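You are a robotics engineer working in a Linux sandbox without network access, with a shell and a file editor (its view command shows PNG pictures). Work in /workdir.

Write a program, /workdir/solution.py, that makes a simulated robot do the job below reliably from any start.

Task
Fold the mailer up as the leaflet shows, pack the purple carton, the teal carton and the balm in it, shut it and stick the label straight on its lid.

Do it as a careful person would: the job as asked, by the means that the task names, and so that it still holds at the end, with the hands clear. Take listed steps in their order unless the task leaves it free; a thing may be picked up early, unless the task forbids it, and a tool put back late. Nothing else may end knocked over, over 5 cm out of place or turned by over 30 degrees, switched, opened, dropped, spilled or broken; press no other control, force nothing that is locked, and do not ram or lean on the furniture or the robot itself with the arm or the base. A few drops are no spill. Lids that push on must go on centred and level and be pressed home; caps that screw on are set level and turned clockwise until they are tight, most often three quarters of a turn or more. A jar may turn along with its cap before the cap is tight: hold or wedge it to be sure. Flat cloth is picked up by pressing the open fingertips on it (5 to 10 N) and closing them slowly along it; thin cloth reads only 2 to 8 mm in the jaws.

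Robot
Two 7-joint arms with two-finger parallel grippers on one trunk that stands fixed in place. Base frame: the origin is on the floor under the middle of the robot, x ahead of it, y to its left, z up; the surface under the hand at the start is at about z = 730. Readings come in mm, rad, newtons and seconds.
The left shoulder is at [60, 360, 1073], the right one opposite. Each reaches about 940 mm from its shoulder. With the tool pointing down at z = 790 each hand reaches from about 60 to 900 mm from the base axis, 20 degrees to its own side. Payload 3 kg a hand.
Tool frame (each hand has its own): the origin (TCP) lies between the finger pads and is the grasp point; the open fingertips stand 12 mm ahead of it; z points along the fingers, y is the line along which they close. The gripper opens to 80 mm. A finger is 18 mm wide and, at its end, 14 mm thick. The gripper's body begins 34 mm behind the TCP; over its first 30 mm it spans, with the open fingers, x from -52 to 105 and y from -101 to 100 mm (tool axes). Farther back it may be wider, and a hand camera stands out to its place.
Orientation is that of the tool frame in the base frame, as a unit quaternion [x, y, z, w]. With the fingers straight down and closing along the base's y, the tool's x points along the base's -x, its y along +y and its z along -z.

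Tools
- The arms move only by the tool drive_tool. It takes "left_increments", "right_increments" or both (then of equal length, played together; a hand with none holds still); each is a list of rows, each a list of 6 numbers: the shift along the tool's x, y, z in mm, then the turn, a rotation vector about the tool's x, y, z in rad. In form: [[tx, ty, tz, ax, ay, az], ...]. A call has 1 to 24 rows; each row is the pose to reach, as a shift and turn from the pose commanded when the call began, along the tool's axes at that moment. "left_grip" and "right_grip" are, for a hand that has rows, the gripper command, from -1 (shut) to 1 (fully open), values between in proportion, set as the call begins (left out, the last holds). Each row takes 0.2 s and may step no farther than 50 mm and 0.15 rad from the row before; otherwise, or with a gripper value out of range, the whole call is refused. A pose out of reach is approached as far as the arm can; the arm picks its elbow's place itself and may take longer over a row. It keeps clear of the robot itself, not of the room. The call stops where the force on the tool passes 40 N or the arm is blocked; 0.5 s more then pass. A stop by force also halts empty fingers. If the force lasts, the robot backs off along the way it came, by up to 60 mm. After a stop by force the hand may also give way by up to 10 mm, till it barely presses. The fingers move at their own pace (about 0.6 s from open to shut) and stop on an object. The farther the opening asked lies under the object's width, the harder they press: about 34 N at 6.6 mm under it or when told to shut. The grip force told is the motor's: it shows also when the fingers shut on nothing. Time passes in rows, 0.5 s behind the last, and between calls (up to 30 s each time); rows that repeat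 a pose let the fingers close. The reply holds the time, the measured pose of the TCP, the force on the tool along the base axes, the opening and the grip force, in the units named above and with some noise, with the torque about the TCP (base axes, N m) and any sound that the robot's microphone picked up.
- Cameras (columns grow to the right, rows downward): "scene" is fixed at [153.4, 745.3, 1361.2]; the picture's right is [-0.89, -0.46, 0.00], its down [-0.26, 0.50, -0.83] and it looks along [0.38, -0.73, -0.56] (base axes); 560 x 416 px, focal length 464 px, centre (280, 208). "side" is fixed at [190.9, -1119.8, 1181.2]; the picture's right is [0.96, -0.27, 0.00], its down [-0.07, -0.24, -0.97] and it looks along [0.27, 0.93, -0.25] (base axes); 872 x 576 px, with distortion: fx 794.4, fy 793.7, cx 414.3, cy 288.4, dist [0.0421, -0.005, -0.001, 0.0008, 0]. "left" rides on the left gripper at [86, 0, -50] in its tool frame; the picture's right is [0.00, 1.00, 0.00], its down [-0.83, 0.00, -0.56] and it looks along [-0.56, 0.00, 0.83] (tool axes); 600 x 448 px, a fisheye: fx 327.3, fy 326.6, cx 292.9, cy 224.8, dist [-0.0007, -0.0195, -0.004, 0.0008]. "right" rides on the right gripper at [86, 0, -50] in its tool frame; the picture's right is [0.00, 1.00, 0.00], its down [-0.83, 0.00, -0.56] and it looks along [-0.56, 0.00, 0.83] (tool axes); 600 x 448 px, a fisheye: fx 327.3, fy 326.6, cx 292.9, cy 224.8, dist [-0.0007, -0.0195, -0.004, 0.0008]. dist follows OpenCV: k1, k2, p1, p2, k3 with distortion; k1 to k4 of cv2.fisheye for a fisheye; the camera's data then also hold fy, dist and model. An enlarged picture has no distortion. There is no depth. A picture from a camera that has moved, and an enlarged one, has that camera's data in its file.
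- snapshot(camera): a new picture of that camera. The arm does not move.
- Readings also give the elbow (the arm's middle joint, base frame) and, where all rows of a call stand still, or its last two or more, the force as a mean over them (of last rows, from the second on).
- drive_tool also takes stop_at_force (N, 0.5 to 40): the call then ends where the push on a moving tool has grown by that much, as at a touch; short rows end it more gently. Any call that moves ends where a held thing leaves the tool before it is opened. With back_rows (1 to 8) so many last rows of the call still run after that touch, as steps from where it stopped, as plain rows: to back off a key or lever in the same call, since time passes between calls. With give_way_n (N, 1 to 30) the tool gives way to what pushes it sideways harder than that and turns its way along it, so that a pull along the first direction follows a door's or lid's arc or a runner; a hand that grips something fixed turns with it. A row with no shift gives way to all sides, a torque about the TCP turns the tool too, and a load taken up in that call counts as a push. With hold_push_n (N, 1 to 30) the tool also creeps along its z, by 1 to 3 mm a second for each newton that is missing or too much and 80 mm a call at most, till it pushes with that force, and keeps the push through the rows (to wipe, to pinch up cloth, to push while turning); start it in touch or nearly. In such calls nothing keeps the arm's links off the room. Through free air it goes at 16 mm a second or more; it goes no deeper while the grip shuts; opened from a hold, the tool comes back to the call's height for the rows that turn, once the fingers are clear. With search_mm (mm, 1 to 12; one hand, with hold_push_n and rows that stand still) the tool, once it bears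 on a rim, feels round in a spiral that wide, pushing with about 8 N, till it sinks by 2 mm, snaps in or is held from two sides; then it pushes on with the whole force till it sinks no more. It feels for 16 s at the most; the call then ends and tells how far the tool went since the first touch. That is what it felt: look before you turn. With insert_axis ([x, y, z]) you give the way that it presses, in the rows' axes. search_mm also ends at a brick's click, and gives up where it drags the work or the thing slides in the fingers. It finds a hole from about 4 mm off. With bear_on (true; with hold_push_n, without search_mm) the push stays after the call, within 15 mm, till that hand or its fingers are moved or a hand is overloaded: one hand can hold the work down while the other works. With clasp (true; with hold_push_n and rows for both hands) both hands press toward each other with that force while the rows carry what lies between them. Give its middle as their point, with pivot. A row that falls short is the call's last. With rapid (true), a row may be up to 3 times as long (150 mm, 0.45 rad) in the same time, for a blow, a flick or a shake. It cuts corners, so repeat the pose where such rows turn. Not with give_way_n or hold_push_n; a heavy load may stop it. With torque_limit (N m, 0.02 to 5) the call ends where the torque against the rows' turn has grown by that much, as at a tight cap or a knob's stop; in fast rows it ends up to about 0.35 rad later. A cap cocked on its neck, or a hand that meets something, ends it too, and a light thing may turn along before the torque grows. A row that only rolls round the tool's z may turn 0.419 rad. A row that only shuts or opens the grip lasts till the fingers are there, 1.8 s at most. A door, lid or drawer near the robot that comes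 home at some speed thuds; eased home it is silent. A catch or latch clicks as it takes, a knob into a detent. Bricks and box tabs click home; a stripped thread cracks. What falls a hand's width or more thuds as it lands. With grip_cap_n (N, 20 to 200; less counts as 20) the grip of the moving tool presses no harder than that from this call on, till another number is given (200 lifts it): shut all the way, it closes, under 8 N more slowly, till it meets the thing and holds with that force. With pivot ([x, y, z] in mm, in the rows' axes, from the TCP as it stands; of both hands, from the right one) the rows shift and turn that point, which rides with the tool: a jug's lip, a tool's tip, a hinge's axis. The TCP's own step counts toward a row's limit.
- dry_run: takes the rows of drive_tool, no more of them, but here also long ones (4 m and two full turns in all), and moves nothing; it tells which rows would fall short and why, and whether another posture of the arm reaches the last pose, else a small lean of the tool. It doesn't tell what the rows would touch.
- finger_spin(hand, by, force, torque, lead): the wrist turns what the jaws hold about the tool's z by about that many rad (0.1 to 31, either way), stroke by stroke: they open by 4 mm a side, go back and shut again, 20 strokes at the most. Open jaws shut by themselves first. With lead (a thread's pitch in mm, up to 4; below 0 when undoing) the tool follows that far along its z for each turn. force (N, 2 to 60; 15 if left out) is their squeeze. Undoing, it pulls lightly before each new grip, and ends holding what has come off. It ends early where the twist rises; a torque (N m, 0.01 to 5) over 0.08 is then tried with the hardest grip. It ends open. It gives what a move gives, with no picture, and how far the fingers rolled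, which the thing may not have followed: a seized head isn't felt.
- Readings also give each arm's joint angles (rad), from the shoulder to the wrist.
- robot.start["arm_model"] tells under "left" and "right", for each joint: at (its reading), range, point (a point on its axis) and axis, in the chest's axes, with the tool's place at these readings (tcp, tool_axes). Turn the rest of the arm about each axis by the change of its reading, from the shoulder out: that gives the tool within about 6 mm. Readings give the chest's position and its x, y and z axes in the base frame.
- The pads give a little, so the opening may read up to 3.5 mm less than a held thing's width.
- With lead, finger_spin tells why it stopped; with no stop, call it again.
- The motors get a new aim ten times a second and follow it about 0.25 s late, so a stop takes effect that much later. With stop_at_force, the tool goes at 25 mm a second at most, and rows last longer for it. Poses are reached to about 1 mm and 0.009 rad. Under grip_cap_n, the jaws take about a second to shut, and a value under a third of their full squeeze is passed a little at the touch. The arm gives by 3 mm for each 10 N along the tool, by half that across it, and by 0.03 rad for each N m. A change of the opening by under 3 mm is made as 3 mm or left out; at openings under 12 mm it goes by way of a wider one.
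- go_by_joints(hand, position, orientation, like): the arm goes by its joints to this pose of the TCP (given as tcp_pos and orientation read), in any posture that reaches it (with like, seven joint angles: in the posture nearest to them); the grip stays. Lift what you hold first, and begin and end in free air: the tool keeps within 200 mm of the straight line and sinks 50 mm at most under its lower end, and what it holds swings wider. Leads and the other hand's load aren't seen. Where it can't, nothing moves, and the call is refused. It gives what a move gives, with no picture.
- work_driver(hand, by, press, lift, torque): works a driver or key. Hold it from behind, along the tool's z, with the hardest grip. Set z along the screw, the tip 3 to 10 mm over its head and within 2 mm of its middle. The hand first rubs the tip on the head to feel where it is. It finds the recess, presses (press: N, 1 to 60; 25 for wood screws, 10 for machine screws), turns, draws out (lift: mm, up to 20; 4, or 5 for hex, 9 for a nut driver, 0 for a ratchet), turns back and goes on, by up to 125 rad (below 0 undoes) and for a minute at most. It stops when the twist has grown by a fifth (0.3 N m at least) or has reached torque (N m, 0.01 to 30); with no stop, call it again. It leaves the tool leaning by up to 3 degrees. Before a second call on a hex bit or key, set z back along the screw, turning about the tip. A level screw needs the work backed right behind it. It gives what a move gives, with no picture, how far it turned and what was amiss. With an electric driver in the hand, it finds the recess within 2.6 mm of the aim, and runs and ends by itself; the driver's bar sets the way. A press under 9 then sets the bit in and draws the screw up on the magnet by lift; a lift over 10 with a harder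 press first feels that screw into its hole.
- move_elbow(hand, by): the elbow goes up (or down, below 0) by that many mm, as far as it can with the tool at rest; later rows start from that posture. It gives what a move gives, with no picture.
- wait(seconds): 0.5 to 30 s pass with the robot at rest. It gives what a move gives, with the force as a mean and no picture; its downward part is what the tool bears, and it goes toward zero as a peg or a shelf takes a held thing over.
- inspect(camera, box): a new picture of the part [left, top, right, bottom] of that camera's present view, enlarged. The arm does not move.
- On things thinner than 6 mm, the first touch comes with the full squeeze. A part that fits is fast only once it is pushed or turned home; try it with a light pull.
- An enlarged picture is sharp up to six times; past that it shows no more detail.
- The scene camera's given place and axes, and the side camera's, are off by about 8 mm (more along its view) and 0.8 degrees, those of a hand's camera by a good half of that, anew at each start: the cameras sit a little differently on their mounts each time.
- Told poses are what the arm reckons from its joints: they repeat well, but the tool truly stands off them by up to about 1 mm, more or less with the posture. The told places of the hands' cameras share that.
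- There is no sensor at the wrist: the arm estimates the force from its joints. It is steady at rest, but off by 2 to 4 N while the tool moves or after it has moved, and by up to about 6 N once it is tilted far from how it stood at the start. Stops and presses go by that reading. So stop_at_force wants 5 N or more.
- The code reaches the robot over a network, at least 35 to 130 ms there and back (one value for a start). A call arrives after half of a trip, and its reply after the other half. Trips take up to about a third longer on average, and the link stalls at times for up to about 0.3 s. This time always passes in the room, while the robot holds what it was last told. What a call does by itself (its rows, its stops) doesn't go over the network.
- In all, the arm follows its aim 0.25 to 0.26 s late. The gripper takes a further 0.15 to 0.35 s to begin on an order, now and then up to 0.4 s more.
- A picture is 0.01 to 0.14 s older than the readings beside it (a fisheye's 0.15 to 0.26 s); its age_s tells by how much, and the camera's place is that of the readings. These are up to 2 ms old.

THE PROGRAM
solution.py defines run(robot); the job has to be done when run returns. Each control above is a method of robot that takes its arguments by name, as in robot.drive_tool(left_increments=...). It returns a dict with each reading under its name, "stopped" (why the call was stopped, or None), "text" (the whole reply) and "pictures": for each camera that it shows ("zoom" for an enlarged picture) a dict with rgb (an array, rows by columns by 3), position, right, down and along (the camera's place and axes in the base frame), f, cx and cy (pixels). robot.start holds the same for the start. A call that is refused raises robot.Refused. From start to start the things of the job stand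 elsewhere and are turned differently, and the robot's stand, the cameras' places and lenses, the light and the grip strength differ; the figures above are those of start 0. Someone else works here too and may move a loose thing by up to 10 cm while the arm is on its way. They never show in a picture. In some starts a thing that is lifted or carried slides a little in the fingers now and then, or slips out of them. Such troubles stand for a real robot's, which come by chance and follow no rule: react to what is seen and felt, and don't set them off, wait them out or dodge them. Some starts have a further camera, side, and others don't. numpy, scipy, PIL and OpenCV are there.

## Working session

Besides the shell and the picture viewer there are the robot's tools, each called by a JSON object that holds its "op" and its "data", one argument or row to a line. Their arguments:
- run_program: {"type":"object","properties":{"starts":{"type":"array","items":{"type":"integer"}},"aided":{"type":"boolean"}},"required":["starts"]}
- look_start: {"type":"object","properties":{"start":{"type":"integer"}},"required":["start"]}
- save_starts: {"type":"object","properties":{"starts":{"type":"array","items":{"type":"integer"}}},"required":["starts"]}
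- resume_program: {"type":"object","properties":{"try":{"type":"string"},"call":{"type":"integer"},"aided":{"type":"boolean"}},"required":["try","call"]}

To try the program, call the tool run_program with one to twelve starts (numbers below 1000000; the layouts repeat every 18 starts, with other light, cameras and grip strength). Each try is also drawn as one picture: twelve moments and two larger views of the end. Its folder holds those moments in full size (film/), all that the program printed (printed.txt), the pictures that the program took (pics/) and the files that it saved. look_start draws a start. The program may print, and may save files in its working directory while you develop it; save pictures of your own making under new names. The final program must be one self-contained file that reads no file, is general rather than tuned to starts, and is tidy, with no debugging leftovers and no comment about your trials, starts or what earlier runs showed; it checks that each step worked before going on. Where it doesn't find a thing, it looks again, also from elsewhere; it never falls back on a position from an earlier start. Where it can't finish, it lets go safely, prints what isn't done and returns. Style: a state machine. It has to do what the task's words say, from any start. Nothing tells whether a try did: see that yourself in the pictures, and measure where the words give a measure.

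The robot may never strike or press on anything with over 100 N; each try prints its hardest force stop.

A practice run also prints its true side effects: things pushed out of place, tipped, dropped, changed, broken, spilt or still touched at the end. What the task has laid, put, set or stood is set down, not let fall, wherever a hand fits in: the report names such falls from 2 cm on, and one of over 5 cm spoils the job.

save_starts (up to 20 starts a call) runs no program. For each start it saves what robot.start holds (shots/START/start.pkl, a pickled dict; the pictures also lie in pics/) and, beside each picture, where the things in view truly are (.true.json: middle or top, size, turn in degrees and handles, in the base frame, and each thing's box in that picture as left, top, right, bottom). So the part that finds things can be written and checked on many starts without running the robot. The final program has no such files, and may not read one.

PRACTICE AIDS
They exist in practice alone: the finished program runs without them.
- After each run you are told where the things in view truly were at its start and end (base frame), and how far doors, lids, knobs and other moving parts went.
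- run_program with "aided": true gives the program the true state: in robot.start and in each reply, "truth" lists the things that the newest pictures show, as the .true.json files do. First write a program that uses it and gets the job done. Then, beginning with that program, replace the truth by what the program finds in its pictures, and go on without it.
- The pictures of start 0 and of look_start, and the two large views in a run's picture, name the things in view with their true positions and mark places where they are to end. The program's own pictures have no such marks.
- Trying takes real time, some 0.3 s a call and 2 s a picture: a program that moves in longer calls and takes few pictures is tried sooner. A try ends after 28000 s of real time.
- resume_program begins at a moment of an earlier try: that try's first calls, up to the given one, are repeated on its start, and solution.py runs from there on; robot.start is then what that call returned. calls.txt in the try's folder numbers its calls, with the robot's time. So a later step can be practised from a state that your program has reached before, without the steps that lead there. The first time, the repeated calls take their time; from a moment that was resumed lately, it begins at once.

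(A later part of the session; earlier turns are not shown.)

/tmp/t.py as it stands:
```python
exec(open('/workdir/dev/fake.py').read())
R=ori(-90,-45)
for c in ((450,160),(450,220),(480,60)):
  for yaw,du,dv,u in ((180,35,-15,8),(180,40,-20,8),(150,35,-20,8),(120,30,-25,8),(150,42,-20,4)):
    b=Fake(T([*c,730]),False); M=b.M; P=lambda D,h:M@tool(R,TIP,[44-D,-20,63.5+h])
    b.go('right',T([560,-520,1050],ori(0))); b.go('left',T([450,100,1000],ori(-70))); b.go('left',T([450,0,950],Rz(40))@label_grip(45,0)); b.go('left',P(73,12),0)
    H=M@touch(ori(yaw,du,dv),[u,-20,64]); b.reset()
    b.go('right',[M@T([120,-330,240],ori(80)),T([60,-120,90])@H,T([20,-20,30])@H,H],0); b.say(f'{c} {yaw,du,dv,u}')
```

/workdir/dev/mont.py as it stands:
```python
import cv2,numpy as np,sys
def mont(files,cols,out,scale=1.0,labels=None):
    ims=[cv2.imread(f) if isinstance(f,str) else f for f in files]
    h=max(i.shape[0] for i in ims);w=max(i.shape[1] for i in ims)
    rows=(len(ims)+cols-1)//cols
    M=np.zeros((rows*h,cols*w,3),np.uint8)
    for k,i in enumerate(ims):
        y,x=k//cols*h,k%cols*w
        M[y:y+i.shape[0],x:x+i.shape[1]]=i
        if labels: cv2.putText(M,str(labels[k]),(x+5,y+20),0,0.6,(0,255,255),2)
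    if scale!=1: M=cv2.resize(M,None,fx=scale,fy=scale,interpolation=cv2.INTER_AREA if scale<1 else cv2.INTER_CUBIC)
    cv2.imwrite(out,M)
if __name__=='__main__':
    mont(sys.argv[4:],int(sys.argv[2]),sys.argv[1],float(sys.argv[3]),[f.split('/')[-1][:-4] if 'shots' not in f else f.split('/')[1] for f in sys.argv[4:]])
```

```bash
cd /workdir && cat src/a_geometry.py src/b_card.py src/d_room.py src/e_arms.py src/f_poses.py
```

```text
"""Folds a cardboard mailer, packs three goods in it, shuts it and labels its lid.

Lengths are in mm and angles in degrees. The mailer's frame lies on the table under the middle
of its base: u points from the front wall to the lid, v to the left and z up.
"""
import math
import re
from collections import Counter
from itertools import product

import cv2
import numpy as np
from scipy.spatial.transform import Rotation

# ---------------------------------------------------------------------------------- geometry

TABLE = 730.0
LEFT, RIGHT = 1, -1
HAND = {LEFT: "left", RIGHT: "right"}
TIP = np.array([0.0, 0.0, 12.0])  # middle of the fingertips in the tool frame
FINGER = 13.2  # thickness of a fingertip
inv = np.linalg.inv


def sin(a):
    return math.sin(math.radians(a))


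def cos(a):
    return math.cos(math.radians(a))


def wrap(a):
    return (a + 180) % 360 - 180


def heading(a):
    return np.array([cos(a), sin(a)])


def spin(axis, a):
    """Rotation matrix of a degrees about a unit axis."""
    return cv2.Rodrigues(math.radians(a) * np.array(axis, float))[0]


def frame(place=(0, 0, 0), turn=None):
    pose = np.eye(4)
    pose[:3, 3] = place
    if turn is not None:
        pose[:3, :3] = turn
    return pose


def on_table(x, y, yaw, z=TABLE):
    return frame([x, y, z], spin((0, 0, 1), yaw))


def put(turn, point, place):
    """The pose with this orientation that has its own `point` at `place`."""
    return frame(np.asarray(place, float) - turn @ np.asarray(point, float), turn)


def about(axis, point, a):
    return put(spin(axis, a), point, point)


def up(pose, z):
    return frame([0, 0, z]) @ pose


def drawn_back(pose, distance):
    return pose @ frame([0, 0, -distance])


def downward(yaw, lean_u=0.0, lean_v=0.0):
    """Fingers down; at yaw 0 they close along v. The wrist leans toward +u and +v."""
    return spin((0, 1, 0), lean_u) @ spin((1, 0, 0), -lean_v) @ spin((0, 0, 1), yaw) @ np.diag([-1.0, 1, -1])


def twist(pose):
    """The yaw of a hand, within the range that the wrists can turn through."""
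    return (math.degrees(math.atan2(-pose[0, 1], pose[1, 1])) + 135) % 360 - 135


def moved(pose, points):
    return np.asarray(points, float) @ pose[:3, :3].T + pose[:3, 3]


def rotvec(turn):
    return Rotation.from_matrix(turn).as_rotvec()


def apart(a, b):
    """Distance and angle (rad) between two poses."""
    return np.linalg.norm(a[:3, 3] - b[:3, 3]), np.linalg.norm(rotvec(a[:3, :3].T @ b[:3, :3]))


def between(a, b, t):
    turn = cv2.Rodrigues(rotvec(a[:3, :3].T @ b[:3, :3]) * t)[0]
    return frame(a[:3, 3] + (b[:3, 3] - a[:3, 3]) * t, a[:3, :3] @ turn)


def rectangle(u0, u1, v0, v1):
    return [(u0, v0), (u1, v0), (u1, v1), (u0, v1)]


def along_outline(polygon, step):
    """Points along a polygon's sides, and the outward normal at each."""
    polygon = np.array(polygon, float)
    if cv2.contourArea(polygon.astype(np.float32), oriented=True) < 0:
        polygon = polygon[::-1]
    points, normals = [], []
    for a, b in zip(polygon, np.roll(polygon, -1, 0)):
        length = np.linalg.norm(b - a)
        n = max(1, round(length / step))
        points += [a + (b - a) * (i + 0.5) / n for i in range(n)]
        normals += [np.array([b[1] - a[1], a[0] - b[0]]) / length] * n
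    return np.array(points), np.array(normals)


def inside_outline(polygon, step, margin=0.0):
    """A grid of points that lie at least `margin` inside a polygon."""
    polygon = np.array(polygon, np.float32)
    low, high = polygon.min(0), polygon.max(0)
    axes = [np.linspace(a, b, 2 * max(1, round((b - a) / step)) + 1)[1::2] for a, b in zip(low, high)]
    return np.array([(u, v) for u in axes[0] for v in axes[1]
                     if cv2.pointPolygonTest(polygon, (float(u), float(v)), True) >= margin]).reshape(-1, 2)


def at_height(points, z):
    return np.column_stack([points, np.full(len(points), float(z))])


# ------------------------------------------------------------------------- the mailer's model

CARD = 3.0  # thickness of the board
HALF_DEPTH, HALF_WIDTH = 61.5, 98.4  # the base's hinges
EAR_HINGE, WING_HINGE, LID_HINGE, TUCK_HINGE = 95.0, 87.0, 124.0, 244.0
FRONT, BACK = -1, 1
WALL = {FRONT: "front", BACK: "back"}


class Panel:
    """A stiff piece of the blank, drawn flat, with the crease that joins it to its parent."""

    def __init__(self, parent, hinge, axis, outline):
        self.parent, self.outline = parent, outline
        self.hinge, self.axis = np.array([*hinge, CARD / 2]), np.array([*axis, 0.0])
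        self.rim, self.outward = along_outline(outline, 7)
        self.face = inside_outline(outline, 16, 3)


def cut_panels():
    notch = [(-124, 11), (-116.5, 7.5), (-113.5, 0), (-116.5, -7.5), (-124, -11)]
    tuck_side = [(244, 82.5), (278, 82), (287, 80), (294, 74.5), (298.5, 67.5), (300.5, 59)]
    ear = [(64, 95), (122, 95), (119.5, 126.5), (106.5, 151.3), (67.5, 151.3), (64, 148)]
    wing = [(126, 87), (131, 101), (142, 115), (158, 129), (177.5, 140), (219, 140), (236.5, 87)]
    inner = [(59, 168), (56.5, 227.5), (42.5, 227.5), (41.5, 230), (22.5, 230), (21.5, 227.5)]
    panels = {
        "base": Panel(None, (0, 0), (0, 0), rectangle(-HALF_DEPTH, HALF_DEPTH, -HALF_WIDTH, HALF_WIDTH)),
        "front": Panel("base", (-HALF_DEPTH, 0), (0, 1), rectangle(-124, -HALF_DEPTH, -95, 95) + notch),
        "back": Panel("base", (HALF_DEPTH, 0), (0, -1), rectangle(HALF_DEPTH, LID_HINGE, -95, 95)),
        "lid": Panel("back", (LID_HINGE, 0), (0, -1), rectangle(LID_HINGE, TUCK_HINGE, -87, 87)),
        "tuck": Panel("lid", (TUCK_HINGE, 0), (0, -1), tuck_side + [(u, -v) for u, v in tuck_side[::-1]]),
    }
    for s in (LEFT, RIGHT):
        def flap(parent, hinge, outline):
            return Panel(parent, (0, s * hinge), (s, 0), [(u, s * v) for u, v in outline])

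        for end in (FRONT, BACK):
            panels["ear", s, end] = flap(WALL[end], EAR_HINGE, [(end * u, v) for u, v in ear])
        panels["wing", s] = flap("lid", WING_HINGE, wing)
        panels["outer", s] = flap("base", HALF_WIDTH, rectangle(-63, 63, HALF_WIDTH, 161))
        panels["top", s] = flap(("outer", s), 161, rectangle(-60, 60, 161, 168))
        panels["inner", s] = flap(("top", s), 168, inner + [(-u, v) for u, v in inner[::-1]])
    return panels


PANELS = cut_panels()


def lineage(name):
    """A panel and those it hangs on, without the base."""
    return [] if name == "base" else [name] + lineage(PANELS[name].parent)


class Mailer:
    """Where the mailer lies and how far each crease is folded."""

    def __init__(self, x, y, yaw, angles=None):
        self.place = np.array([x, y, yaw], float)
        self.angles = {name: 0.0 for name in PANELS if name != "base"} | (angles or {})

    def copy(self, place=None, angles=None):
        return Mailer(*(self.place if place is None else place), self.angles | (angles or {}))

    @property
    def pose(self):
        return on_table(*self.place)

    def frames(self):
        frames = {"base": self.pose}
        for name, panel in PANELS.items():
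            if panel.parent:
                frames[name] = frames[panel.parent] @ about(panel.axis, panel.hinge, self.angles[name])
        return frames

    def surface(self):
        frames = self.frames()
        return np.vstack([moved(frames[name], at_height(p.face, CARD / 2)) for name, p in PANELS.items()])

    def rims(self):
        frames = self.frames()
        return np.vstack([moved(frames[name], at_height(p.rim, CARD / 2)) for name, p in PANELS.items()])


# ---------------------------------------------------------------------------- finding work space

SHELF = 185.0  # what overhangs the table must end before the robot's own shelf
BLANK = [panel.outline for panel in PANELS.values()]

# For each part of the job: the table that it needs, what the hands sweep at a low height, and
# where the arms reach it best.
SPACE = {
    "front": (BLANK, [rectangle(-130, 190, -170, 190)], (470, 135)),
    "lid": (BLANK, [rectangle(95, 300, -190, 190), rectangle(180, 220, -268, 268)], (470, 125)),
    "sides": ([rectangle(-63, 63, -232, 232), rectangle(-63, 252, -92, 92)],
              [rectangle(-105, 105, -248, 248), rectangle(100, 190, -180, 180)], (478, 125)),
    "shutting": ([rectangle(-65, 240, -100, 100), rectangle(240, 290, 0, 80)],
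                 [rectangle(-195, 240, -130, 100), rectangle(60, 235, -230, -100)], (460, 115)),
}


def grown(mask, cells):
    change = cv2.dilate if cells > 0 else cv2.erode
    return change(mask.astype(np.uint8), np.ones((2 * abs(cells) + 1,) * 2, np.uint8))


def opened(mask, cells):
    return cv2.morphologyEx(mask.astype(np.uint8), cv2.MORPH_OPEN, np.ones((cells, cells), np.uint8))


class Room:
    """A map of what stands around the mailer."""

    def __init__(self, edge, label):
        self.edge, self.label = edge, label
        self.plan = Plan(60, 1100, -450, 750, 5)
        self.mat, self.lain, self.pink = np.zeros((3, *self.plan.shape), bool)
        self.cloth = self.things = self.tall_things = None

    def under(self, mailer):
        frames = mailer.frames()
        return self.plan.paint([moved(frames[name], at_height(panel.outline, 0)) for name, panel in PANELS.items()])

    def update(self, views, mailer):
        """Free is where the mat has been seen, where the mailer has lain, and before the table's edge."""
        plan, x = self.plan, self.plan.points[..., 0]
        green, seen = plan.tally(views, TABLE, lambda view: view.chroma < GREEN)
        pink, _ = plan.tally(views, TABLE, lambda view: view.chroma > 2 * PINK)
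        self.mat |= green >= np.clip(seen - 1, 1, 2)
        covered = grown(self.under(mailer), 1) > 0
        self.lain |= covered
        self.pink = np.where(seen > 0, (pink > 0.6 * seen) & ~covered, self.pink)
        taken = opened(~self.mat & ~self.lain & (x > self.edge + 25), 4)
        self.cloth = np.zeros(plan.shape, np.uint8)
        for contour in cv2.findContours(opened(taken * self.pink, 5), cv2.RETR_EXTERNAL, cv2.CHAIN_APPROX_SIMPLE)[0]:
            if cv2.contourArea(contour) * plan.cell ** 2 > 100 ** 2:
                cv2.fillConvexPoly(self.cloth, cv2.convexHull(contour), 1)
        feeder = plan.paint([moved(on_table(*self.label), at_height(FEEDER, 0))])
        self.things = self.nearness(taken | self.cloth | feeder | (x < SHELF))
        self.tall_things = self.nearness(feeder | grown(self.cloth, -4))

    def gap(self, mask):
        return cv2.distanceTransform(1 - mask, cv2.DIST_L2, 5) * self.plan.cell

    def distance(self, point):
        return np.linalg.norm(self.plan.points - point[:2], axis=2)

    def nearness(self, taken):
        return np.exp(-self.gap(taken) / 8) + np.minimum(self.gap(1 - taken), 50) / 5

    def crowding(self, shape, yaw):
        """For each place of a shape, how much it comes near or into other things."""
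        return self.plan.sweep(self.things, self.plan.stamp(shape, yaw), outside=10)

    def cheapest(self, cost, yaw):
        return np.array([*self.plan.points[np.unravel_index(cost.argmin(), cost.shape)], yaw])

    def best_place(self, part, x_range=(0, np.inf)):
        """A place, square to the robot, with room for a part of the job and near to where the arms work best."""
        table, hands, wish = SPACE[part]
        x, y = np.moveaxis(self.plan.points, 2, 0)
        cost = self.crowding(table, 0) + self.plan.sweep(self.tall_things, self.plan.stamp(hands, 0))
        cost += ((x - wish[0]) / 8) ** 2 + ((y - wish[1]) / 22) ** 2
        cost[(x < x_range[0]) | (x > x_range[1])] = np.inf
        return self.cheapest(cost, 0.0)

    def snag(self, blank):
        """The cells in which a cloth touches the blank."""
        return (self.cloth > 0) & (self.gap(self.under(blank)) < 14)

    def way_out(self, blank):
        """A place for the blank that is clear of the cloth."""
        yaw = blank.place[2]
        covered = self.plan.sweep(self.nearness(grown(self.snag(blank), 14)), self.plan.stamp(BLANK, yaw))
        cost = self.crowding(BLANK, yaw) + 0.3 * covered + 0.3 * self.distance(blank.place)
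        cost[self.plan.points[..., 0] < self.edge + 100] = np.inf
        return self.cheapest(cost, yaw)

    def route(self, start, goal):
        """Places that take the flat blank to a goal: first into the clear, then turning bit by bit."""
        turn = wrap(goal[2] - start[2])
        steps = math.ceil(abs(turn) / 9)
        places = [np.array([*start[:2], goal[2] - turn])]
        for k in range(steps if steps > 1 else 0):
            yaw = goal[2] - turn * (1 - k / steps)
            here = places[-1]
            swung = here[:2] + 50 * (heading(here[2]) - heading(yaw))
            cost = self.crowding(BLANK, yaw) + 0.5 * self.distance(swung) + 0.3 * self.distance(goal)
            places.append(self.cheapest(cost, yaw))
        return places + [goal]


# ------------------------------------------------------------------------------------- moving

STIFFNESS = 2.2  # N for each mm that an arm gives
SHOULDER = {s: np.array([60.0, 360.0 * s]) for s in HAND}
ROLLS = (0.25, 0.6, -0.3)  # rolls of the upper arm (rad), the best for keeping the wrists apart first


class Trouble(Exception):
    """A step did not go as planned."""


class Arms:
    """Drives the hands through poses given in the base frame."""

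    def __init__(self, robot):
        self.robot, self.last = robot, robot.start
        self.aim = {s: self.pose(s) for s in HAND}
        self.aimed_width = dict.fromkeys(HAND, 80)
        self.carrying, self.usual_roll = set(), ROLLS[0]

    def pose(self, s):
        turn = Rotation.from_quat(self.last[HAND[s] + "_orientation"]).as_matrix()
        return frame(self.last[HAND[s] + "_tcp_pos"], turn)

    def width(self, s):
        return self.last[HAND[s] + "_gripper_width"]

    def force(self, s):
        return np.array(self.last[HAND[s] + "_ft_force"])

    def call(self, tool, **arguments):
        try:
            self.last = getattr(self.robot, tool)(**arguments)
        except self.robot.Refused as refusal:
            raise Trouble(f"{tool} was refused: {refusal}") from None

    def wait(self, seconds):
        self.call("wait", seconds=seconds)

    def rest(self):
        """Lets the hands come to rest in free air, and takes up any offset from their aims."""
        self.wait(0.5)
        for s in HAND:
            distance, angle = apart(self.aim[s], self.pose(s))
            if distance > 1.8 or angle > 0.015:
                self.aim[s] = self.pose(s)

    def rows(self, paths, step, turn):
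        """Cuts the hands' paths into equally many short steps."""
        paths = {s: [path] if isinstance(path, np.ndarray) else list(path) for s, path in paths.items()}
        rows, previous = [], {s: self.aim[s] for s in paths}
        for k in range(max(map(len, paths.values()))):
            goal = {s: path[min(k, len(path) - 1)] for s, path in paths.items()}
            gaps = [apart(previous[s], goal[s]) for s in paths]
            n = max(1, *(math.ceil(max(distance / step, angle / turn)) for distance, angle in gaps))
            rows += [{s: between(previous[s], goal[s], i / n) for s in paths} for i in range(1, n + 1)]
            previous = goal
        return rows

    def increments(self, s, poses):
        changes = [inv(self.aim[s]) @ pose for pose in poses]
        return {HAND[s] + "_increments": [[*map(float, c[:3, 3]), *map(float, rotvec(c[:3, :3]))] for c in changes]}

    def reaches(self, s, poses):
        return "fall short" not in self.robot.dry_run(**self.increments(s, poses))["text"]

    def drive(self, rows, widths, options):
        arguments = dict(options)
        for s in rows[0]:
            arguments.update(self.increments(s, [row[s] for row in rows]))
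            if widths.get(s) is not None and s not in self.carrying:
                self.aimed_width[s] = widths[s]
                arguments[HAND[s] + "_grip"] = float(np.clip(widths[s] / 40 - 1, -1, 1))
        self.call("drive_tool", **arguments)
        self.aim.update(rows[-1])

    def move(self, paths, width=None, step=40, turn=0.14, retries=2, **options):
        """Runs one pose or a list of poses for each hand named. An overload is tried again slowly."""
        widths = width if isinstance(width, dict) else dict.fromkeys(paths, width)
        rows = self.rows(paths, step, turn)
        while rows:
            before, batch = dict(self.aim), rows[:24]
            self.drive(batch, widths, options)
            text = self.last["text"]
            if "out of reach" in text:
                self.aim.update({s: self.pose(s) for s in paths if apart(self.aim[s], self.pose(s))[0] > 12})
                raise Trouble("a pose is out of reach")
            if not self.last["stopped"]:
                rows = rows[24:]
                continue
            overload = "force on the tool passed" in text
            if "left the tool" in text:
                self.carrying.clear()
            self.aim.update({s: self.pose(s) for s in (HAND if overload else paths)})
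            if "hold_push_n" in options or "stop_at_force" in options:
                return
            row = re.search(r"row (\d+)", text)
            if not overload or not retries or not row:
                raise Trouble(f"the arm was stopped: {self.last['stopped']}")
            retries -= 1
            for s in HAND:
                if s not in paths and apart(before[s], self.aim[s])[0] > 2:
                    self.move({s: before[s]}, step=4, retries=0)
            done = int(row.group(1))
            self.move(batch[done - 1], widths, step=3, turn=0.05, retries=0, **options)
            rows = rows[done:]

    def go(self, s, path, width=None, **options):
        self.move({s: path}, width, **options)

    def both(self, path_of, width=None, **options):
        self.move({s: path_of(s) for s in HAND}, width, **options)

    def grip(self, s, width, **options):
        self.go(s, self.aim[s], width, **options)

    def press(self, s, touch, depth):
        """Presses the fingertips down, from the pose at which they just touch."""
        inward = SHOULDER[s] - touch[:2, 3]
        self.go(s, up(touch, 6))
        self.go(s, [touch, frame([*(0.3 * depth * inward / np.linalg.norm(inward)), -depth]) @ touch], step=3)

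    def let_go(self, s, width=30, rise=45):
        self.grip(s, width)
        clear = drawn_back(self.aim[s], 35)
        self.go(s, [clear, up(clear, rise)])

    def over(self, s, pose, height=TABLE + 200):
        """A path to a pose that keeps above the work on its way."""
        start, end = (up(p, max(0, height - p[2, 3])) for p in (self.aim[s], pose))
        middle = between(start, end, 0.5)
        if abs(twist(start) - twist(end)) > 140:
            middle[:3, :3] = downward((twist(start) + twist(end)) / 2)
        return [start, middle, end, pose]

    def swing(self, s, pose, roll=None):
        """Goes to a pose by the joints, with the elbow up and the upper arm at a roll (rad)."""
        roll = self.usual_roll if roll is None else roll
        bearing = -s * math.atan2(*(pose[:2, 3] - SHOULDER[s])[::-1])
        goal = {"hand": HAND[s], "position": [*map(float, pose[:3, 3])],
                "orientation": [*map(float, Rotation.from_matrix(pose[:3, :3]).as_quat())],
                "like": [bearing - roll, 0, roll, 2.3, 0, 0.9, bearing + s * math.radians(twist(pose))]}
        try:
            self.call("go_by_joints", **goal)
        except Trouble:
            self.go(s, self.over(s, pose))
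            self.call("go_by_joints", **goal)
        self.aim[s] = pose if apart(pose, self.pose(s))[0] < 5 else self.pose(s)

    def roll(self, s):
        return self.last[HAND[s] + "_joint angles"][2]

    def twisted(self, s, limit):
        """Whether the upper arm has crept away from its usual roll."""
        return abs(self.roll(s) - self.usual_roll) > limit


# ---------------------------------------------------------------- poses in the mailer's frame

LID_AXIS = np.array([63.0, 64.0])  # (u, z) of the lid's crease once the box stands
LID_TOP = 64.0
GRASP_DEPTH = 11.0  # how far the fingertips reach down the sides of the goods
LABEL_BERTH = (0.0, -19.0)
BESIDE_LID = put(downward(105), TIP, [120, -210, 215])


def wall_frame(end, angle):
    """Carries what is planned on an upright front or back wall to that wall at an angle."""
    return about((0, end, 0), (end * HALF_DEPTH, 0, CARD / 2), 90 - angle)


def front_pinch(s, v, angle, lean=0.0, z=36.0):
    return wall_frame(FRONT, angle) @ put(downward(-90 * s, 0, s * lean), TIP, [-HALF_DEPTH, v, z])


def lid_frame(back, slope):
    """Carries the flat lid to where it is with the back wall at an angle and itself at a slope."""
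    return about((0, -1, 0), (HALF_DEPTH, 0, CARD / 2), back) @ about((0, -1, 0), (LID_HINGE, 0, CARD / 2), slope - back)


def side_point(outer, fold, distance):
    """(|v|, z) on the outside of the inner side wall, with the double crease folded by `fold`."""
    return ((HALF_WIDTH, CARD / 2) + 62.6 * heading(outer) + 7 * heading(outer + fold / 2)
            + distance * heading(outer + fold) + CARD / 2 * heading(outer + fold - 90))


def lid_way(opening):
    """(u, z) direction of the lid, opened by this angle."""
    return np.array([-cos(opening), sin(opening)])


def on_lid(opening, back_from_tuck):
    """(u, z) on the outside of the lid."""
    return LID_AXIS + (120 - back_from_tuck) * lid_way(opening) + CARD / 2 * lid_way(opening + 90)


def on_tuck(opening, fold, distance, outside=CARD / 2):
    """(u, z) on the tuck flap."""
    return LID_AXIS + 120 * lid_way(opening) + distance * lid_way(opening - fold) + outside * lid_way(opening - fold + 90)


def lid_finger(point, v, offset, lean=0.0):
    """The left hand, closing along u, with the tip of a finger `offset` from its middle at (u, z)."""
    return put(downward(-90, lean), [0, offset, 12], [point[0], v, point[1]])


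def label_pinch(place, slant):
    """Fingers that lean back from a label's end. They turn and shift to the left by `slant` degrees and mm."""
    return put(downward(-90, -45) @ spin((0, 1, 0), -slant), TIP, np.add(place, (0, slant, 0)))


def lowest_corner(turn):
    """The point of the shut fingertips that touches a level surface first."""
    corners = np.array([(x, y, 12) for x in (-9, 9) for y in (-FINGER, FINGER)])
    heights = corners @ turn[2]
    return corners[heights < heights.min() + 0.1].mean(0)


def sweep_of(crease, low, high, step=10):
    return [{crease: float(angle)} for angle in np.arange(low, high + 1, step)]


def back_shapes():
    """What the back wall and the lid may look like: the lid is level or droops."""
    return [{"back": a, "lid": -droop - a} for a in range(0, 91, 9) for droop in (0, 10, 18) if 4 * droop <= a]


def side_shapes(s):
    """What a side wall may look like: flat, leaning, half rolled or locked."""
    shapes = [(outer, 0, 0) for outer in range(0, 81, 10)]
    shapes += [(outer, fold / 2, fold / 2) for outer in (50, 65, 80) for fold in (30, 60, 90, 120)] + [(90, 85, 95)]
    return [dict(zip((("outer", s), ("top", s), ("inner", s)), shape)) for shape in shapes]
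```

```bash
cd /workdir && cat src/c_vision.py
```

```text
# ------------------------------------------------------------------------------------- seeing

BOARD, MAT = 0.165, -0.135  # their chroma, (R - G) / (R + G), in white light
PINK, GREEN = 0.065, -0.05  # the limits that tell them from the rest
TRAY = 6.0  # thickness of the tray that the goods stand on
LABEL, LABEL_HEIGHT = (90.0, 60.0), 75.0
FEEDER = rectangle(-50, 100, -62, 62)  # in the label's frame, whose x runs from the free end inward


def hand_boxes(width):
    """Boxes (x0, x1, y0, y1, z0, z1) in the tool frame that make up a hand."""
    boxes = [(-21, 21, -98, 98, -46, -34), (-31, 31, -102, 102, -100, -46)]
    for s in (1, -1):
        for half, thick, z0, z1 in ((9, FINGER, -5.5, 12), (10.5, 18, -14, -5.5), (10.5, 25, -34, -14)):
            boxes.append((-half, half, *sorted((s * width / 2, s * (width / 2 + thick))), z0, z1))
    return boxes


def box_edges(box, n=6):
    corners = np.array([(x, y, z) for x in box[:2] for y in box[2:4] for z in box[4:]], float)
    return np.vstack([np.linspace(corners[i], corners[i | bit], n)
                      for i in range(8) for bit in (1, 2, 4) if not i & bit])


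def read(image, pixels, outside=0):
    """Bilinear samples of an image at an array of (column, row) pairs."""
    flat = pixels.reshape(-1, 2).astype(np.float32)
    rows = max(1, -(-len(flat) // 4096))
    grid = np.resize(flat, (rows, -(-len(flat) // rows) or 1, 2))
    values = cv2.remap(image, grid, None, cv2.INTER_LINEAR, borderValue=outside)
    return values.reshape(-1, *image.shape[2:])[:len(flat)].reshape(pixels.shape[:-1] + image.shape[2:])


def chroma_of(rgb):
    return (rgb[..., 0] - rgb[..., 1]) / (rgb[..., 0] + rgb[..., 1] + 20)


def red_gain(rgb):
    """The factor on red that takes the colour cast out of a picture of the blank on the mat."""
    chroma, casts = chroma_of(rgb[::3, ::3]), np.arange(-0.12, 0.12, 0.004)
    board, mat = (np.exp(-((chroma.reshape(-1, 1) - casts - usual) / 0.02) ** 2).sum(0) for usual in (BOARD, MAT))
    return math.exp(-2.2 * casts[(board * mat).argmax()])


class View:
    """One picture of a hand's fisheye camera.

    `mounts` holds each camera's offset on its hand and `gains` its white balance, which its first picture sets.
    """

    def __init__(self, picture, side, hands, mounts, gains):
        self.side, self.mounts = side, mounts
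        self.told = frame(picture["position"], np.column_stack([picture[k] for k in ("right", "down", "along")]))
        self.scale = np.array([picture["f"], picture.get("fy", picture["f"])])
        self.centre, self.lens = np.array([picture["cx"], picture["cy"]]), np.array(picture["dist"], float)
        self.rgb = cv2.GaussianBlur(np.asarray(picture["rgb"], np.float32), (0, 0), 0.6)
        if side not in gains:
            gains[side] = red_gain(self.rgb)
        self.rgb[..., 0] *= np.interp(self.rgb[..., 0], [240, 254], [gains[side], max(gains[side], 1.04)])
        self.redness, self.chroma = self.rgb[..., 0] - self.rgb[..., 1], chroma_of(self.rgb)
        self.clear = self.unhidden(hands)
        mat = self.rgb[(self.chroma < GREEN) & (self.clear > 0)]
        self.tone = np.log((self.rgb + 5) / (np.median(mat if len(mat) > 500 else self.rgb[self.clear > 0], 0) + 5))

    @property
    def camera(self):
        offset = self.mounts[self.side]
        return self.told @ frame(offset[:3], cv2.Rodrigues(np.radians(offset[3:]))[0])

    def project(self, points):
        local = moved(inv(self.camera), points)
        radius = np.hypot(local[..., 0], local[..., 1]) + 1e-9
        angle = np.minimum(np.arctan2(radius, local[..., 2]), 1.45)
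        bent = angle * np.polyval([*self.lens[::-1], 1], angle ** 2)
        return local[..., :2] * (bent / radius)[..., None] * self.scale + self.centre

    def unhidden(self, hands):
        """1 where the picture shows the room, 0 on the hands and outside the lens's circle."""
        rows, columns = np.indices(self.chroma.shape)
        clear = (np.hypot(columns - self.centre[0], rows - self.centre[1]) < self.scale[0] * 0.98).astype(np.uint8)
        for side, (pose, width) in hands.items():
            boxes = hand_boxes(width) + [(-52, 105, -22, 22, -85, -42), (-50, 50, -50, 50, -290, -100)] * (side != self.side)
            for box in boxes:
                points = moved(pose, box_edges(box))
                points = points[moved(inv(self.camera), points)[:, 2] > 15]
                if len(points) > 2:
                    cv2.fillConvexPoly(clear, cv2.convexHull(self.project(points).astype(np.int32)), 0)
        return cv2.erode(clear, np.ones((13, 13), np.uint8), borderValue=0).astype(np.float32)

    def sees(self, pixels):
        return read(self.clear, pixels) > 0.99

    def silhouette(self, mailer):
        mask = np.zeros(self.chroma.shape, np.uint8)
        for name, pose in mailer.frames().items():
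            corners = np.array(PANELS[name].outline, float)
            ring = np.linspace(corners, np.roll(corners, -1, 0), 8, endpoint=False, axis=1).reshape(-1, 2)
            for z in (0, CARD):
                cv2.fillPoly(mask, [np.round(self.project(moved(pose, at_height(ring, z))) * 8).astype(np.int32)], 1, shift=3)
        return mask.astype(np.float32)

    def gradient(self, points, normals):
        """How many pixels each point's image moves along its normal for a mm along x, y and z."""
        here = self.project(points)
        return np.stack([((self.project(points + 0.1 * axis) - here) * normals).sum(1) / 0.1 for axis in np.eye(3)], 1)

    def image_normals(self, points, outward, tangents):
        pixels = self.project(points)
        along = self.project(points + tangents) - pixels
        normals = along[:, ::-1] * (1, -1) / (np.linalg.norm(along, axis=1, keepdims=True) + 1e-9)
        return pixels, normals * np.sign(((self.project(points + outward) - pixels) * normals).sum(1))[:, None]


def steepest_fall(image, pixels, normals, reach, allowed=None):
    """Offset along each normal at which an image falls most steeply, and that fall per pixel."""
    steps = np.arange(-reach - 1, reach + 1.25, 0.5)
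    profile = read(image, pixels[:, None] + steps[:, None] * normals[:, None])
    fall = profile[:, :-2] - profile[:, 2:]
    inner = fall[:, 1:-1]
    peaks = (inner >= fall[:, :-2]) & (inner >= fall[:, 2:])
    steps = steps[2:-2]
    if allowed:
        peaks &= allowed(pixels[:, None] + steps[:, None] * normals[:, None], normals[:, None])
    best = (inner * peaks * (1 - 0.3 * np.abs(steps) / reach)).argmax(1)
    rows = np.arange(len(best))
    a, b, c = (fall[rows, best + k] for k in range(3))
    return steps[best] + np.clip(0.25 * (a - c) / np.minimum(a - 2 * b + c, -1e-6), -0.25, 0.25), b * peaks[rows, best]


def open_rim(view, mailer):
    """The points of the mailer's rim that stand against the room: panels, places, image normals."""
    eye, frames = view.camera[:3, 3], mailer.frames()
    names, points, outward, tangents = [], [], [], []
    for name, panel in PANELS.items():
        pose = frames[name]
        near_face = CARD if (eye - pose[:3, 3]) @ pose[:3, 2] > CARD / 2 else 0.0
        names += [name] * len(panel.rim)
        points.append(moved(pose, at_height(panel.rim, near_face)))
        outward.append(panel.outward @ pose[:3, :2].T)
        tangents.append(np.cross(outward[-1], pose[:3, 2]))
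    points = np.vstack(points)
    pixels, normals = view.image_normals(points, np.vstack(outward), np.vstack(tangents))
    mask = view.silhouette(mailer)
    outside = np.maximum(read(mask, pixels + 4 * normals), read(mask, pixels + 7 * normals))
    index = np.flatnonzero(view.sees(pixels) & (read(mask, pixels - 3 * normals) > 0.9) & (outside < 0.1))
    return [names[i] for i in index], points[index], normals[index]


def rim_matches(view, mailer, reach):
    """The open rim, how far from each point the picture has the board's edge, and whether it has one."""
    names, points, normals = open_rim(view, mailer)

    def board_against_room(at, normal):
        inner, outer = read(view.chroma, at - 3 * normal), read(view.chroma, at + 4 * normal)
        return (inner > PINK) & (outer < np.minimum(PINK, inner - 0.08)) & view.sees(at)

    offset, fall = steepest_fall(view.redness, view.project(points), normals, reach, board_against_room)
    return names, points, normals, offset, fall > 2


class Fit:
    """The mailer fitted to the outlines in some views.

    `slack` gives, for each crease that is fitted too, how far off its guess may be. With
    `calibrate` the cameras' places on their hands are fitted along with it.
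    """

    def __init__(self, views, guess, slack=None, calibrate=False, reaches=(14, 10, 7, 5, 3, 3, 2)):
        self.mailer, self.views, slack = guess.copy(), views, slack or {}
        creases, sides = list(slack), [LEFT, RIGHT] * calibrate
        spread = np.array([15, 15, 6, *slack.values()] + [4, 4, 4, 0.5, 0.5, 0.5] * len(sides), float)
        drift = np.concatenate([np.zeros(3 + len(creases)), *(views[0].mounts[s] for s in sides)])
        for reach in reaches:
            rows, offsets = self.linearise(reach, creases, sides)
            change = np.zeros(len(spread))
            for scale in (reach, reach / 2, reach / 3, reach / 4):
                weights = 0.3 / (1 + ((offsets - rows @ change) / max(scale, 0.7)) ** 2) ** 2 / max(1, reach / 3) ** 2
                normal = rows.T @ (rows * weights[:, None]) + np.diag(spread ** -2)
                change = np.linalg.solve(normal, rows.T @ (weights * offsets) - drift / spread ** 2)
            drift += change
            self.mailer.place += change[:3]
            for name, delta in zip(creases, change[3:]):
                self.mailer.angles[name] += delta
            for s, delta in zip(sides, change[3 + len(creases):].reshape(-1, 6)):
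                views[0].mounts[s] += delta
        deviation = np.sqrt(np.diag(inv(normal)))
        self.doubt = max(deviation[0], deviation[1], 2 * deviation[2])
        self.crease_doubt = dict(zip(creases, deviation[3:]))
        self.count()

    def linearise(self, reach, creases, sides):
        frames, rows, offsets = self.mailer.frames(), [], []
        for view in self.views:
            names, points, normals, offset, found = rim_matches(view, self.mailer, reach)
            pull = view.gradient(points, normals)

            def turning(axis, centre):
                return np.radians((np.cross(axis, points - centre) * pull).sum(1))

            columns = [pull[:, 0], pull[:, 1], turning((0, 0, 1), frames["base"][:3, 3])]
            for crease in creases:
                carried = {name for name in PANELS if crease in lineage(name)}
                pose, panel = frames[crease], PANELS[crease]
                columns.append(turning(pose[:3, :3] @ panel.axis, moved(pose, panel.hinge)) * [n in carried for n in names])
            camera = view.camera
            for s in sides:
                own = float(s == view.side)
                columns += [-own * pull @ axis for axis in camera[:3, :3].T]
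                columns += [-own * turning(axis, camera[:3, 3]) for axis in camera[:3, :3].T]
            rows.append(np.column_stack(columns)[found])
            offsets.append(offset[found])
        return np.vstack(rows), np.concatenate(offsets)

    def count(self):
        """For each panel, how many rim points should show and how many do."""
        self.expected, self.matched = dict.fromkeys(PANELS, 0), dict.fromkeys(PANELS, 0)
        for view in self.views:
            names, _, _, _, found = rim_matches(view, self.mailer, 2)
            for name, hit in zip(names, found):
                self.expected[name] += 1
                self.matched[name] += int(hit)
        self.share = sum(self.matched.values()) / max(1, sum(self.expected.values()))


def best_folds(views, mailer, choices):
    """Takes from each list of possible crease angles the one whose shape covers the pink best."""
    pinks = [np.where(view.chroma > PINK, 1, -1) * view.clear for view in views]

    def cover(angles):
        surprise = sum(abs(angle - mailer.angles[name]) for name, angle in angles.items())
        shape = mailer.copy(angles=angles)
        return sum((view.silhouette(shape) * pink).sum() for view, pink in zip(views, pinks)) - 2 * surprise

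    for choice in choices:
        mailer = mailer.copy(angles=max(choice, key=cover))
    return mailer


def search_mailer(views, mailer, span=132, turn=40):
    """A rough new place for a mailer that has been moved."""
    shifts = np.array([(x, y, 0) for x in range(-span, span + 1, 11) for y in range(-span, span + 1, 11)])
    best = (-np.inf,)
    for yaw in range(-turn, turn + 1, 5):
        turned, scores = mailer.copy(mailer.place + (0, 0, yaw)), 0
        for view in views:
            _, points, normals = open_rim(view, turned)
            pull = view.gradient(points, normals)[::2]
            outward = 9 * pull / np.linalg.norm(pull, axis=1, keepdims=True)
            pink = np.where(view.chroma > PINK, 1, -1).astype(np.float32) * view.clear
            inner, outer = (read(pink, view.project(points[::2] + k * outward + shifts[:, None])) for k in (-1, 1))
            scores = scores + (inner - outer).sum(1) / max(1, len(pull))
        best = max(best, (scores.max(), *(turned.place + shifts[scores.argmax()])))
    return mailer.copy(best[1:])


class Plan:
    """A grid over the table; rows run along x and columns along y."""

    def __init__(self, x0, x1, y0, y1, cell):
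        self.origin, self.cell = np.array([x0, y0], float), cell
        self.points = np.stack(np.meshgrid(np.arange(x0, x1, cell), np.arange(y0, y1, cell), indexing="ij"), -1)
        self.shape = self.points.shape[:2]

    def index(self, points):
        return (np.asarray(points)[..., :2] - self.origin) / self.cell

    def level(self, z):
        return np.dstack([self.points, np.full(self.shape, z)])

    def paint(self, polygons):
        mask = np.zeros(self.shape, np.uint8)
        for polygon in polygons:
            cv2.fillPoly(mask, [np.round(self.index(polygon)[:, ::-1] * 8).astype(np.int32)], 1, shift=3)
        return mask

    def tally(self, views, z, feature):
        """The sum of a feature over the views that see each cell at height z, and their number."""
        total, seen = np.zeros(self.shape, np.float32), np.zeros(self.shape, np.float32)
        for view in views:
            pixels = view.project(self.level(z))
            visible = view.sees(pixels)
            total += read(feature(view).astype(np.float32), pixels) * visible
            seen += visible
        return total, seen

    def from_above(self, views, z, feature):
        total, seen = self.tally(views, z, feature)
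        return total / np.maximum(seen, 1)

    def stamp(self, polygons, yaw):
        """Polygons turned by yaw, as a kernel with their origin in its middle."""
        reach = self.cell * (max(np.linalg.norm(p, axis=1).max() for p in polygons) // self.cell + 2)
        around = Plan(-reach, reach + 1, -reach, reach + 1, self.cell)
        return around.paint([np.array(p) @ spin((0, 0, 1), yaw)[:2, :2].T for p in polygons]).astype(np.float32)

    def sweep(self, image, kernel, outside=0):
        """The sum of an image under a kernel, for the kernel's middle on each cell."""
        return cv2.filter2D(image - outside, -1, kernel, borderType=cv2.BORDER_CONSTANT) + outside * kernel.sum()

    def best_place(self, image, parts, score, yaws):
        """Score and (x, y, yaw) of the best place for a pattern; `score` gets each part's mean."""
        best = (-np.inf,)
        for yaw in yaws:
            kernels = [self.stamp(part, yaw) for part in parts]
            scores = score(*(self.sweep(image, k / k.sum()) for k in kernels))
            cell = np.unravel_index(scores.argmax(), self.shape)
            best = max(best, (scores[cell], *self.points[cell], yaw))
        return best[0], np.array(best[1:], float)


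def find_blank(views):
    """A rough place of the flat blank, by sliding its shape over the pink seen from above."""
    plan = Plan(100, 1000, -400, 750, 5)
    pink = plan.from_above(views, TABLE + CARD, lambda view: np.where(view.chroma > PINK, 1, -1))
    shape = [panel.outline for panel in PANELS.values()]
    wider = [np.array(p) + 20 * heading(a) for p in shape for a in range(0, 360, 45)]
    _, place = plan.best_place(pink, [shape, wider], lambda card, both: card - 0.66 * both, range(-180, 180, 4))
    return Mailer(*place)


def fit_rectangle(views, guess, size, z, reach=6, turns=np.arange(-6, 6.5, 1.0)):
    """Fits a level rectangle, or a block with that top, to colour edges.

    Gives (x, y, yaw) and the mean step of colour at the edges.
    """
    place, cell = np.array(guess, float), 0.5
    shifts = np.arange(-reach, reach + cell, cell)
    best = (-np.inf, place)
    for yaw in place[2] + turns:
        pose, total, shift = on_table(*place[:2], yaw, z), 0.0, np.zeros(3)
        for axis in (0, 1):
            steps = []
            for sign, view in product((1, -1), views):
                faces_camera = sign * (inv(pose) @ view.camera)[axis, 3] > size[axis] / 2 + 15
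                for depth in (0, *size[2:] * bool(faces_camera)):
                    points = np.full((2, len(shifts), 24, 3), -float(depth))
                    points[..., axis] = (sign * size[axis] / 2 + shifts + [[-1.2], [1.2]])[..., None]
                    points[..., 1 - axis] = np.linspace(-0.45, 0.45, 24) * size[1 - axis]
                    pixels = view.project(moved(pose, points))
                    if view.sees(pixels).mean() > 0.9:
                        before, after = read(view.tone, pixels)
                        quarters = (before - after).reshape(len(shifts), 4, -1, 3).mean(2)
                        steps.append(np.log(np.clip(np.linalg.norm(quarters, axis=2).min(1) + 0.04, 0, 1.2)))
            scores = np.mean(steps or [-np.inf], 0) - 0.3 * (shifts / 14) ** 2
            shift[axis] = shifts[scores.argmax()]
            total += scores.max() / 2
        if total > best[0]:
            best = (total, np.array([*moved(pose, shift)[:2], yaw]))
    return best[1], math.exp(best[0])


class Good:
    """One of the things to pack: its size, its place across the box and its colour's likeness."""

    def __init__(self, name, size, berth, likeness):
        self.name, self.size, self.berth, self.likeness = name, size, berth, likeness
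        self.place, self.top, self.lifted = None, None, False

    def hue(self, view):
        red, green, blue = np.moveaxis(view.tone, 2, 0)
        return np.clip(self.likeness(red - green, blue - green), 0, 1)

    def outline(self, margin=0):
        u, v = np.array(self.size[:2]) / 2 + margin
        return rectangle(-u, u, -v, v)

    def find(self, view, plan, mailer):
        """Looks for a block of its colour and size beside the mailer; tells whether there is one."""
        top, pattern = TABLE + TRAY + self.size[2], [[self.outline()], [self.outline(12)]]
        colour = plan.from_above([view], top, self.hue)
        colour *= 1 - plan.paint([moved(mailer.pose, at_height(rectangle(-70, 70, -100, 100), 0))])

        def sample(image, points):
            return read(image, view.project(moved(on_table(*self.place, top), at_height(points, 0))))

        for _ in range(3):
            _, self.place = plan.best_place(colour, pattern, np.subtract, range(-90, 90, 6))
            colour[np.linalg.norm(plan.points - self.place[:2], axis=2) < 40] = 0
            on_mat = np.mean(sample(view.chroma, along_outline(self.outline(6), 5)[0]) < GREEN) > 0.85
            self.top = top - TRAY * on_mat
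            self.shows(view, 14)
            if self.shows(view, 4) and sample(self.hue(view), inside_outline(self.outline(), 3)).mean() > 0.3:
                return True
        return False

    def shows(self, view, reach):
        """Whether its edges show within reach of its place, which they correct."""
        self.place, contrast = fit_rectangle([view], self.place, self.size, self.top, reach)
        return contrast > 0.25

    def share_in(self, view, mailer):
        """How much of its top shows within the box."""
        spots = moved(mailer.pose, at_height(inside_outline(rectangle(-55, 55, -85, 85), 2), CARD + self.size[2]))
        return read(self.hue(view), view.project(spots)).sum() * 4 / np.prod(self.size[:2])


def make_goods():
    """The goods in packing order. Colours are logs of red / green and blue / green, against the mat's."""
    return [
        Good("purple carton", (74, 27, 27), -43, lambda r, b: np.minimum(r - 0.15, 1.5 * b - 0.5 * r - 0.05) / 0.25),
        Good("teal carton", (74, 27, 27), 0, lambda r, b: np.minimum.reduce(
            [(0.2 - r) / 0.12, (b - 0.02) / 0.04, (0.3 - b) / 0.1])),
        Good("balm", (70, 26, 22), 43, lambda r, b: np.minimum((r - 0.1) / 0.15, (-b - 0.5 * r - 0.02) / 0.35)),
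    ]


def find_label(views, plan):
    """(x, y, yaw) of the white label on its dark feeder, or None."""
    z = TABLE + LABEL_HEIGHT
    light = plan.from_above(views, z, lambda view: np.clip(view.tone[..., 1] - 0.1, -0.6, 0.7))
    parts = [[rectangle(-42, 42, -27, 27)], [rectangle(-5, 45, 34, 54)], [rectangle(-5, 45, -54, -34)],
             [rectangle(49, 90, -50, 50)]]
    for _ in range(4):
        _, rough = plan.best_place(light, parts, lambda paper, *dark: paper - np.maximum.reduce(dark),
                                   range(-180, 180, 6))
        place, contrast = fit_rectangle(views, rough, LABEL, z, 9, np.arange(-10, 10.5))
        if contrast > 0.22:
            return fit_rectangle(views, place, LABEL, z, 3, np.arange(-2, 2.1, 0.25))[0]
        light[np.linalg.norm(plan.points - rough[:2], axis=2) < 50] = 0
    return None


def find_table_edge(views):
    """x of the table's front edge: the fall from light to dark just before the mat begins."""
    plan = Plan(160, 700, -100, 450, 2)
    green, _ = plan.tally(views, TABLE, lambda view: (view.chroma < GREEN) & (view.tone.mean(2) > -0.7))
    solid = cv2.erode((green > 1.5).astype(np.uint8), np.ones((9, 9), np.uint8), borderValue=0)
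    columns = np.flatnonzero(solid.any(0))
    if len(columns) < 30:
        return None
    mat = np.percentile(plan.points[solid.argmax(0)[columns], 0, 0], 20) - 8
    points = np.array([(mat - 16, y, TABLE) for y in range(-100, 450, 10)])
    edges = []
    for view in views:
        if view.camera[0, 3] > mat:
            pixels, normals = view.image_normals(points, np.array([-1, 0, 0]), np.array([0, 1, 0]))
            offset, fall = steepest_fall(view.rgb.mean(2), pixels, normals, 10)
            found = (fall > 8) & view.sees(pixels) & (np.abs(read(view.chroma, pixels)) < 0.12)
            edges += list((points[:, 0] + offset / view.gradient(points, normals)[:, 0])[found])
    return float(np.median(edges)) if len(edges) > 8 else None
```

```bash
cd /workdir && cat dev/t.py && cat dev/m.sh && cat dev/log.sh && cat dev/mtest.py && ls keep runs | head -80
```

```text
import glob,pickle,sys,time
sys.path.insert(0,'/workdir/dev')
for _f in sorted(glob.glob('/workdir/src/*.py')): exec(compile(open(_f).read(),_f,'exec'))
from mont import mont
np.set_printoptions(suppress=True,linewidth=200,precision=1)
def survey(s,which=range(8)):
    D=pickle.load(open(f'/workdir/data/s{s}.pkl','rb')); mounts={1:np.zeros(6),-1:np.zeros(6)}
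    V=[]; gains={}
    for i in which:
        d=D[i]; side=1 if d['hand']=='left' else -1; o=D[i^1]
        V.append(View(d['pic'],side,{side:(d['pose'],80),-side:(o['pose'],80)},mounts,gains))
    tr={}
    for d in D: tr.update(d['truth'])
    return V,tr
def draw(view,mailer=None,k=1):
    im=np.clip(view.rgb[:,:,::-1],0,255).astype(np.uint8).copy()
    im[view.clear<.5]//=2
    im[(view.clear<.5),0]+=40
    im=cv2.resize(im,None,fx=k,fy=k,interpolation=cv2.INTER_CUBIC)
    if mailer:
        names,points,normals,offset,found=rim_matches(view,mailer,2)
        for p,f in zip(view.project(points),found):
            cv2.circle(im,tuple(int(x) for x in (p+.5)*k),1,(0,255,0) if f else (255,0,0),-1)
    return im
import json,os
from PIL import Image
def rdir(run): return f'/workdir/keep/{run}' if os.path.isdir(f'/workdir/keep/{run}') else f'/workdir/runs/{run}'
def picfiles(run):
    return sorted(glob.glob(f'{rdir(run)}/pics/*.png'),key=lambda f:int(os.path.basename(f).split('_')[0]))
def looks(run): return sorted(int(f.split('_')[-1][:-4]) for f in glob.glob(f'{rdir(run)}/look_*.pkl'))
def picmap(run):
    calls=[int(l.split()[0]) for l in open(f'{rdir(run)}/calls.txt') if 'snapshot' in l or 'inspect' in l]
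    F=[f for f in picfiles(run) if not os.path.basename(f).startswith('000')]
    return dict(zip(calls[::-1],F[::-1]))
GAINS={}
def loadlook(run,n,mounts=None):
    if run not in GAINS: GAINS[run]={}; loadlook(run,looks(run)[0])
    d=pickle.load(open(f'{rdir(run)}/look_{n}.pkl','rb')); V=[]; P=picmap(run)
    for i,s in enumerate(d['sides']):
        f=P[n-len(d['sides'])+1+i]; j=json.load(open(f[:-3]+'json')); j['rgb']=np.array(Image.open(f).convert('RGB'))
        V.append(View(j,s,d['hands'],mounts or d['mounts'],GAINS[run])); V[-1].file=f
    return V,d
def mailer_of(d): return Mailer(*d['mailer'][0],d['mailer'][1])

def startviews(s):
    D=pickle.load(open(f'/workdir/shots/{s}/start.pkl','rb')); mounts={1:np.zeros(6),-1:np.zeros(6)}; gains={}
    hands={k:(frame(D[h+'_tcp_pos'],Rotation.from_quat(D[h+'_orientation']).as_matrix()),80) for k,h in HAND.items()}; tr={}
    for f in glob.glob(f'/workdir/shots/{s}/pics/*.true.json'):
        j=json.load(open(f)); tr.update({t['name']:t for t in (j if isinstance(j,list) else j['things'])})
    return [View(D['pictures'][h],k,hands,mounts,gains) for k,h in HAND.items()],tr,gains
m () 
{ 
    awk -v a=$2 -v b=$3 '$1>=a && $1<=b && $3!="pictures"' runs/$1/moves.txt | sed 's/the force on the tool passed its limit at/F/; s/ (the readings.*//; s/, approached as far as the arm can//' | cut -c1-${4:-190};
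    echo
}
#!/usr/bin/env python
"brief log: states folded into one line, with troubles, stops and results"
import sys,glob,re
for d in sorted(glob.glob(f'/workdir/runs/{sys.argv[1]}*' if '_' not in sys.argv[1] else f'/workdir/runs/{sys.argv[1]}')):
    o='== '+d.split('/')[-1]+' '; last=''
    for l in open(d+'/log.txt').read().split('\n'):
        if l.startswith('['): w=l[1:].split(); last=f"{w[0]}:{w[2]}{w[3] if len(w)==4 else ''} "; o+=last*('-v' in sys.argv); continue
        if re.match(r'   (see|shot|edge|contrast)|.*packed.*True|.*the arm was stopped|.*click, click$|.*free_blank.*as much as|$',l): continue
        for a,b in(('the force on the tool passed its limit at','F'),(r' \(the readings are.*',''),(', approached as far as the arm can',''),('stopped in ','')): l=re.sub(a,b,l)
        o+=('\n' if re.match(r'   !|\w+:',l) else ' | ')+('' if '-v' in sys.argv else last)+l.strip()[:150]; last=''
    print(o)
exec(open('/workdir/dev/t.py').read())
TN={'front':'front wall','back':'back wall','lid':'lid','tuck':'tuck flap'}; SH={'front':'F','back':'B','lid':'L','tuck':'T'}
for _s in HAND:
    for _e in WALL: TN['ear',_s,_e]=f'{HAND[_s]} {WALL[_e]} ear'; SH['ear',_s,_e]=HAND[_s][0]+WALL[_e][0]+'e'
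    for _k,_n in(('wing','lid wing'),('outer','outer wall'),('top','wall top'),('inner','inner wall')): TN[_k,_s]=f'{HAND[_s]} {_n}'; SH[_k,_s]=HAND[_s][0]+_k[0]
for run in sys.argv[1:]:
    seen={int(l.split()[1]) for l in open(rdir(run)+'/log.txt') if l.strip().startswith('see')}; S=[]; o=''
    for n in looks(run):
        if n not in seen: continue
        V,d=loadlook(run,n); J=Job.__new__(Job); J.mailer=mailer_of(d); J.unsure=d['unsure']; f=J.locate(V); tr=d['truth']; t=tr.get('mailer')
        if not t: continue
        e=f.mailer.place-[*t['centre'][:2],t['yaw']+90]; e[2]=wrap(e[2]); S.append((f.share,f.doubt,*abs(e)))
        bad=[f"{SH[k]}={a:.0f}/{tr['mailer '+TN[k]]['now']:.0f}" for k,a in f.mailer.angles.items() if 'mailer '+TN[k] in tr and abs(a-tr['mailer '+TN[k]]['now'])>(14 if k[0] in('top','inner') else 7)]
        if bad: o+=f' |{n} '+' '.join(bad)
    S=np.array(S); print(run,len(S),'share %.2f'%S[:,0].min(),S[:,1:].max(0),o)
keep:
080_start10
080_start11
080_start4
080_start9
089_start12
089_start13
089_start15
089_start2
089_start4
089_start5
089_start7
089_start8
097_start10
097_start16
097_start5
097_start8

runs:
002_start0
003_start0
004_start0
005_start0
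006_start0
007_start0
008_start0
009_start0
010_start0
011_start0
012_start0
013_start0
014_start0
015_start0
016_start0
017_start0
018_start0
019_start0
020_start0
021_start0
022_start0
023_start0
024_start0
025_start0
026_start0
027_start0
028_start0
029_start0
030_start0
031_start0
032_start0
033_start0
034_start0
035_start0
036_start0
037_start0
038_start0
039_start0
040_start0
041_start0
042_start0
043_start0
044_start0
045_start0
046_start0
047_start0
048_start0
049_start0
050_start0
051_start0
052_start0
053_start0
054_start0
055_start0
056_start0
057_start0
058_start0
059_start0
060_start0
061_start0
062_start0
```

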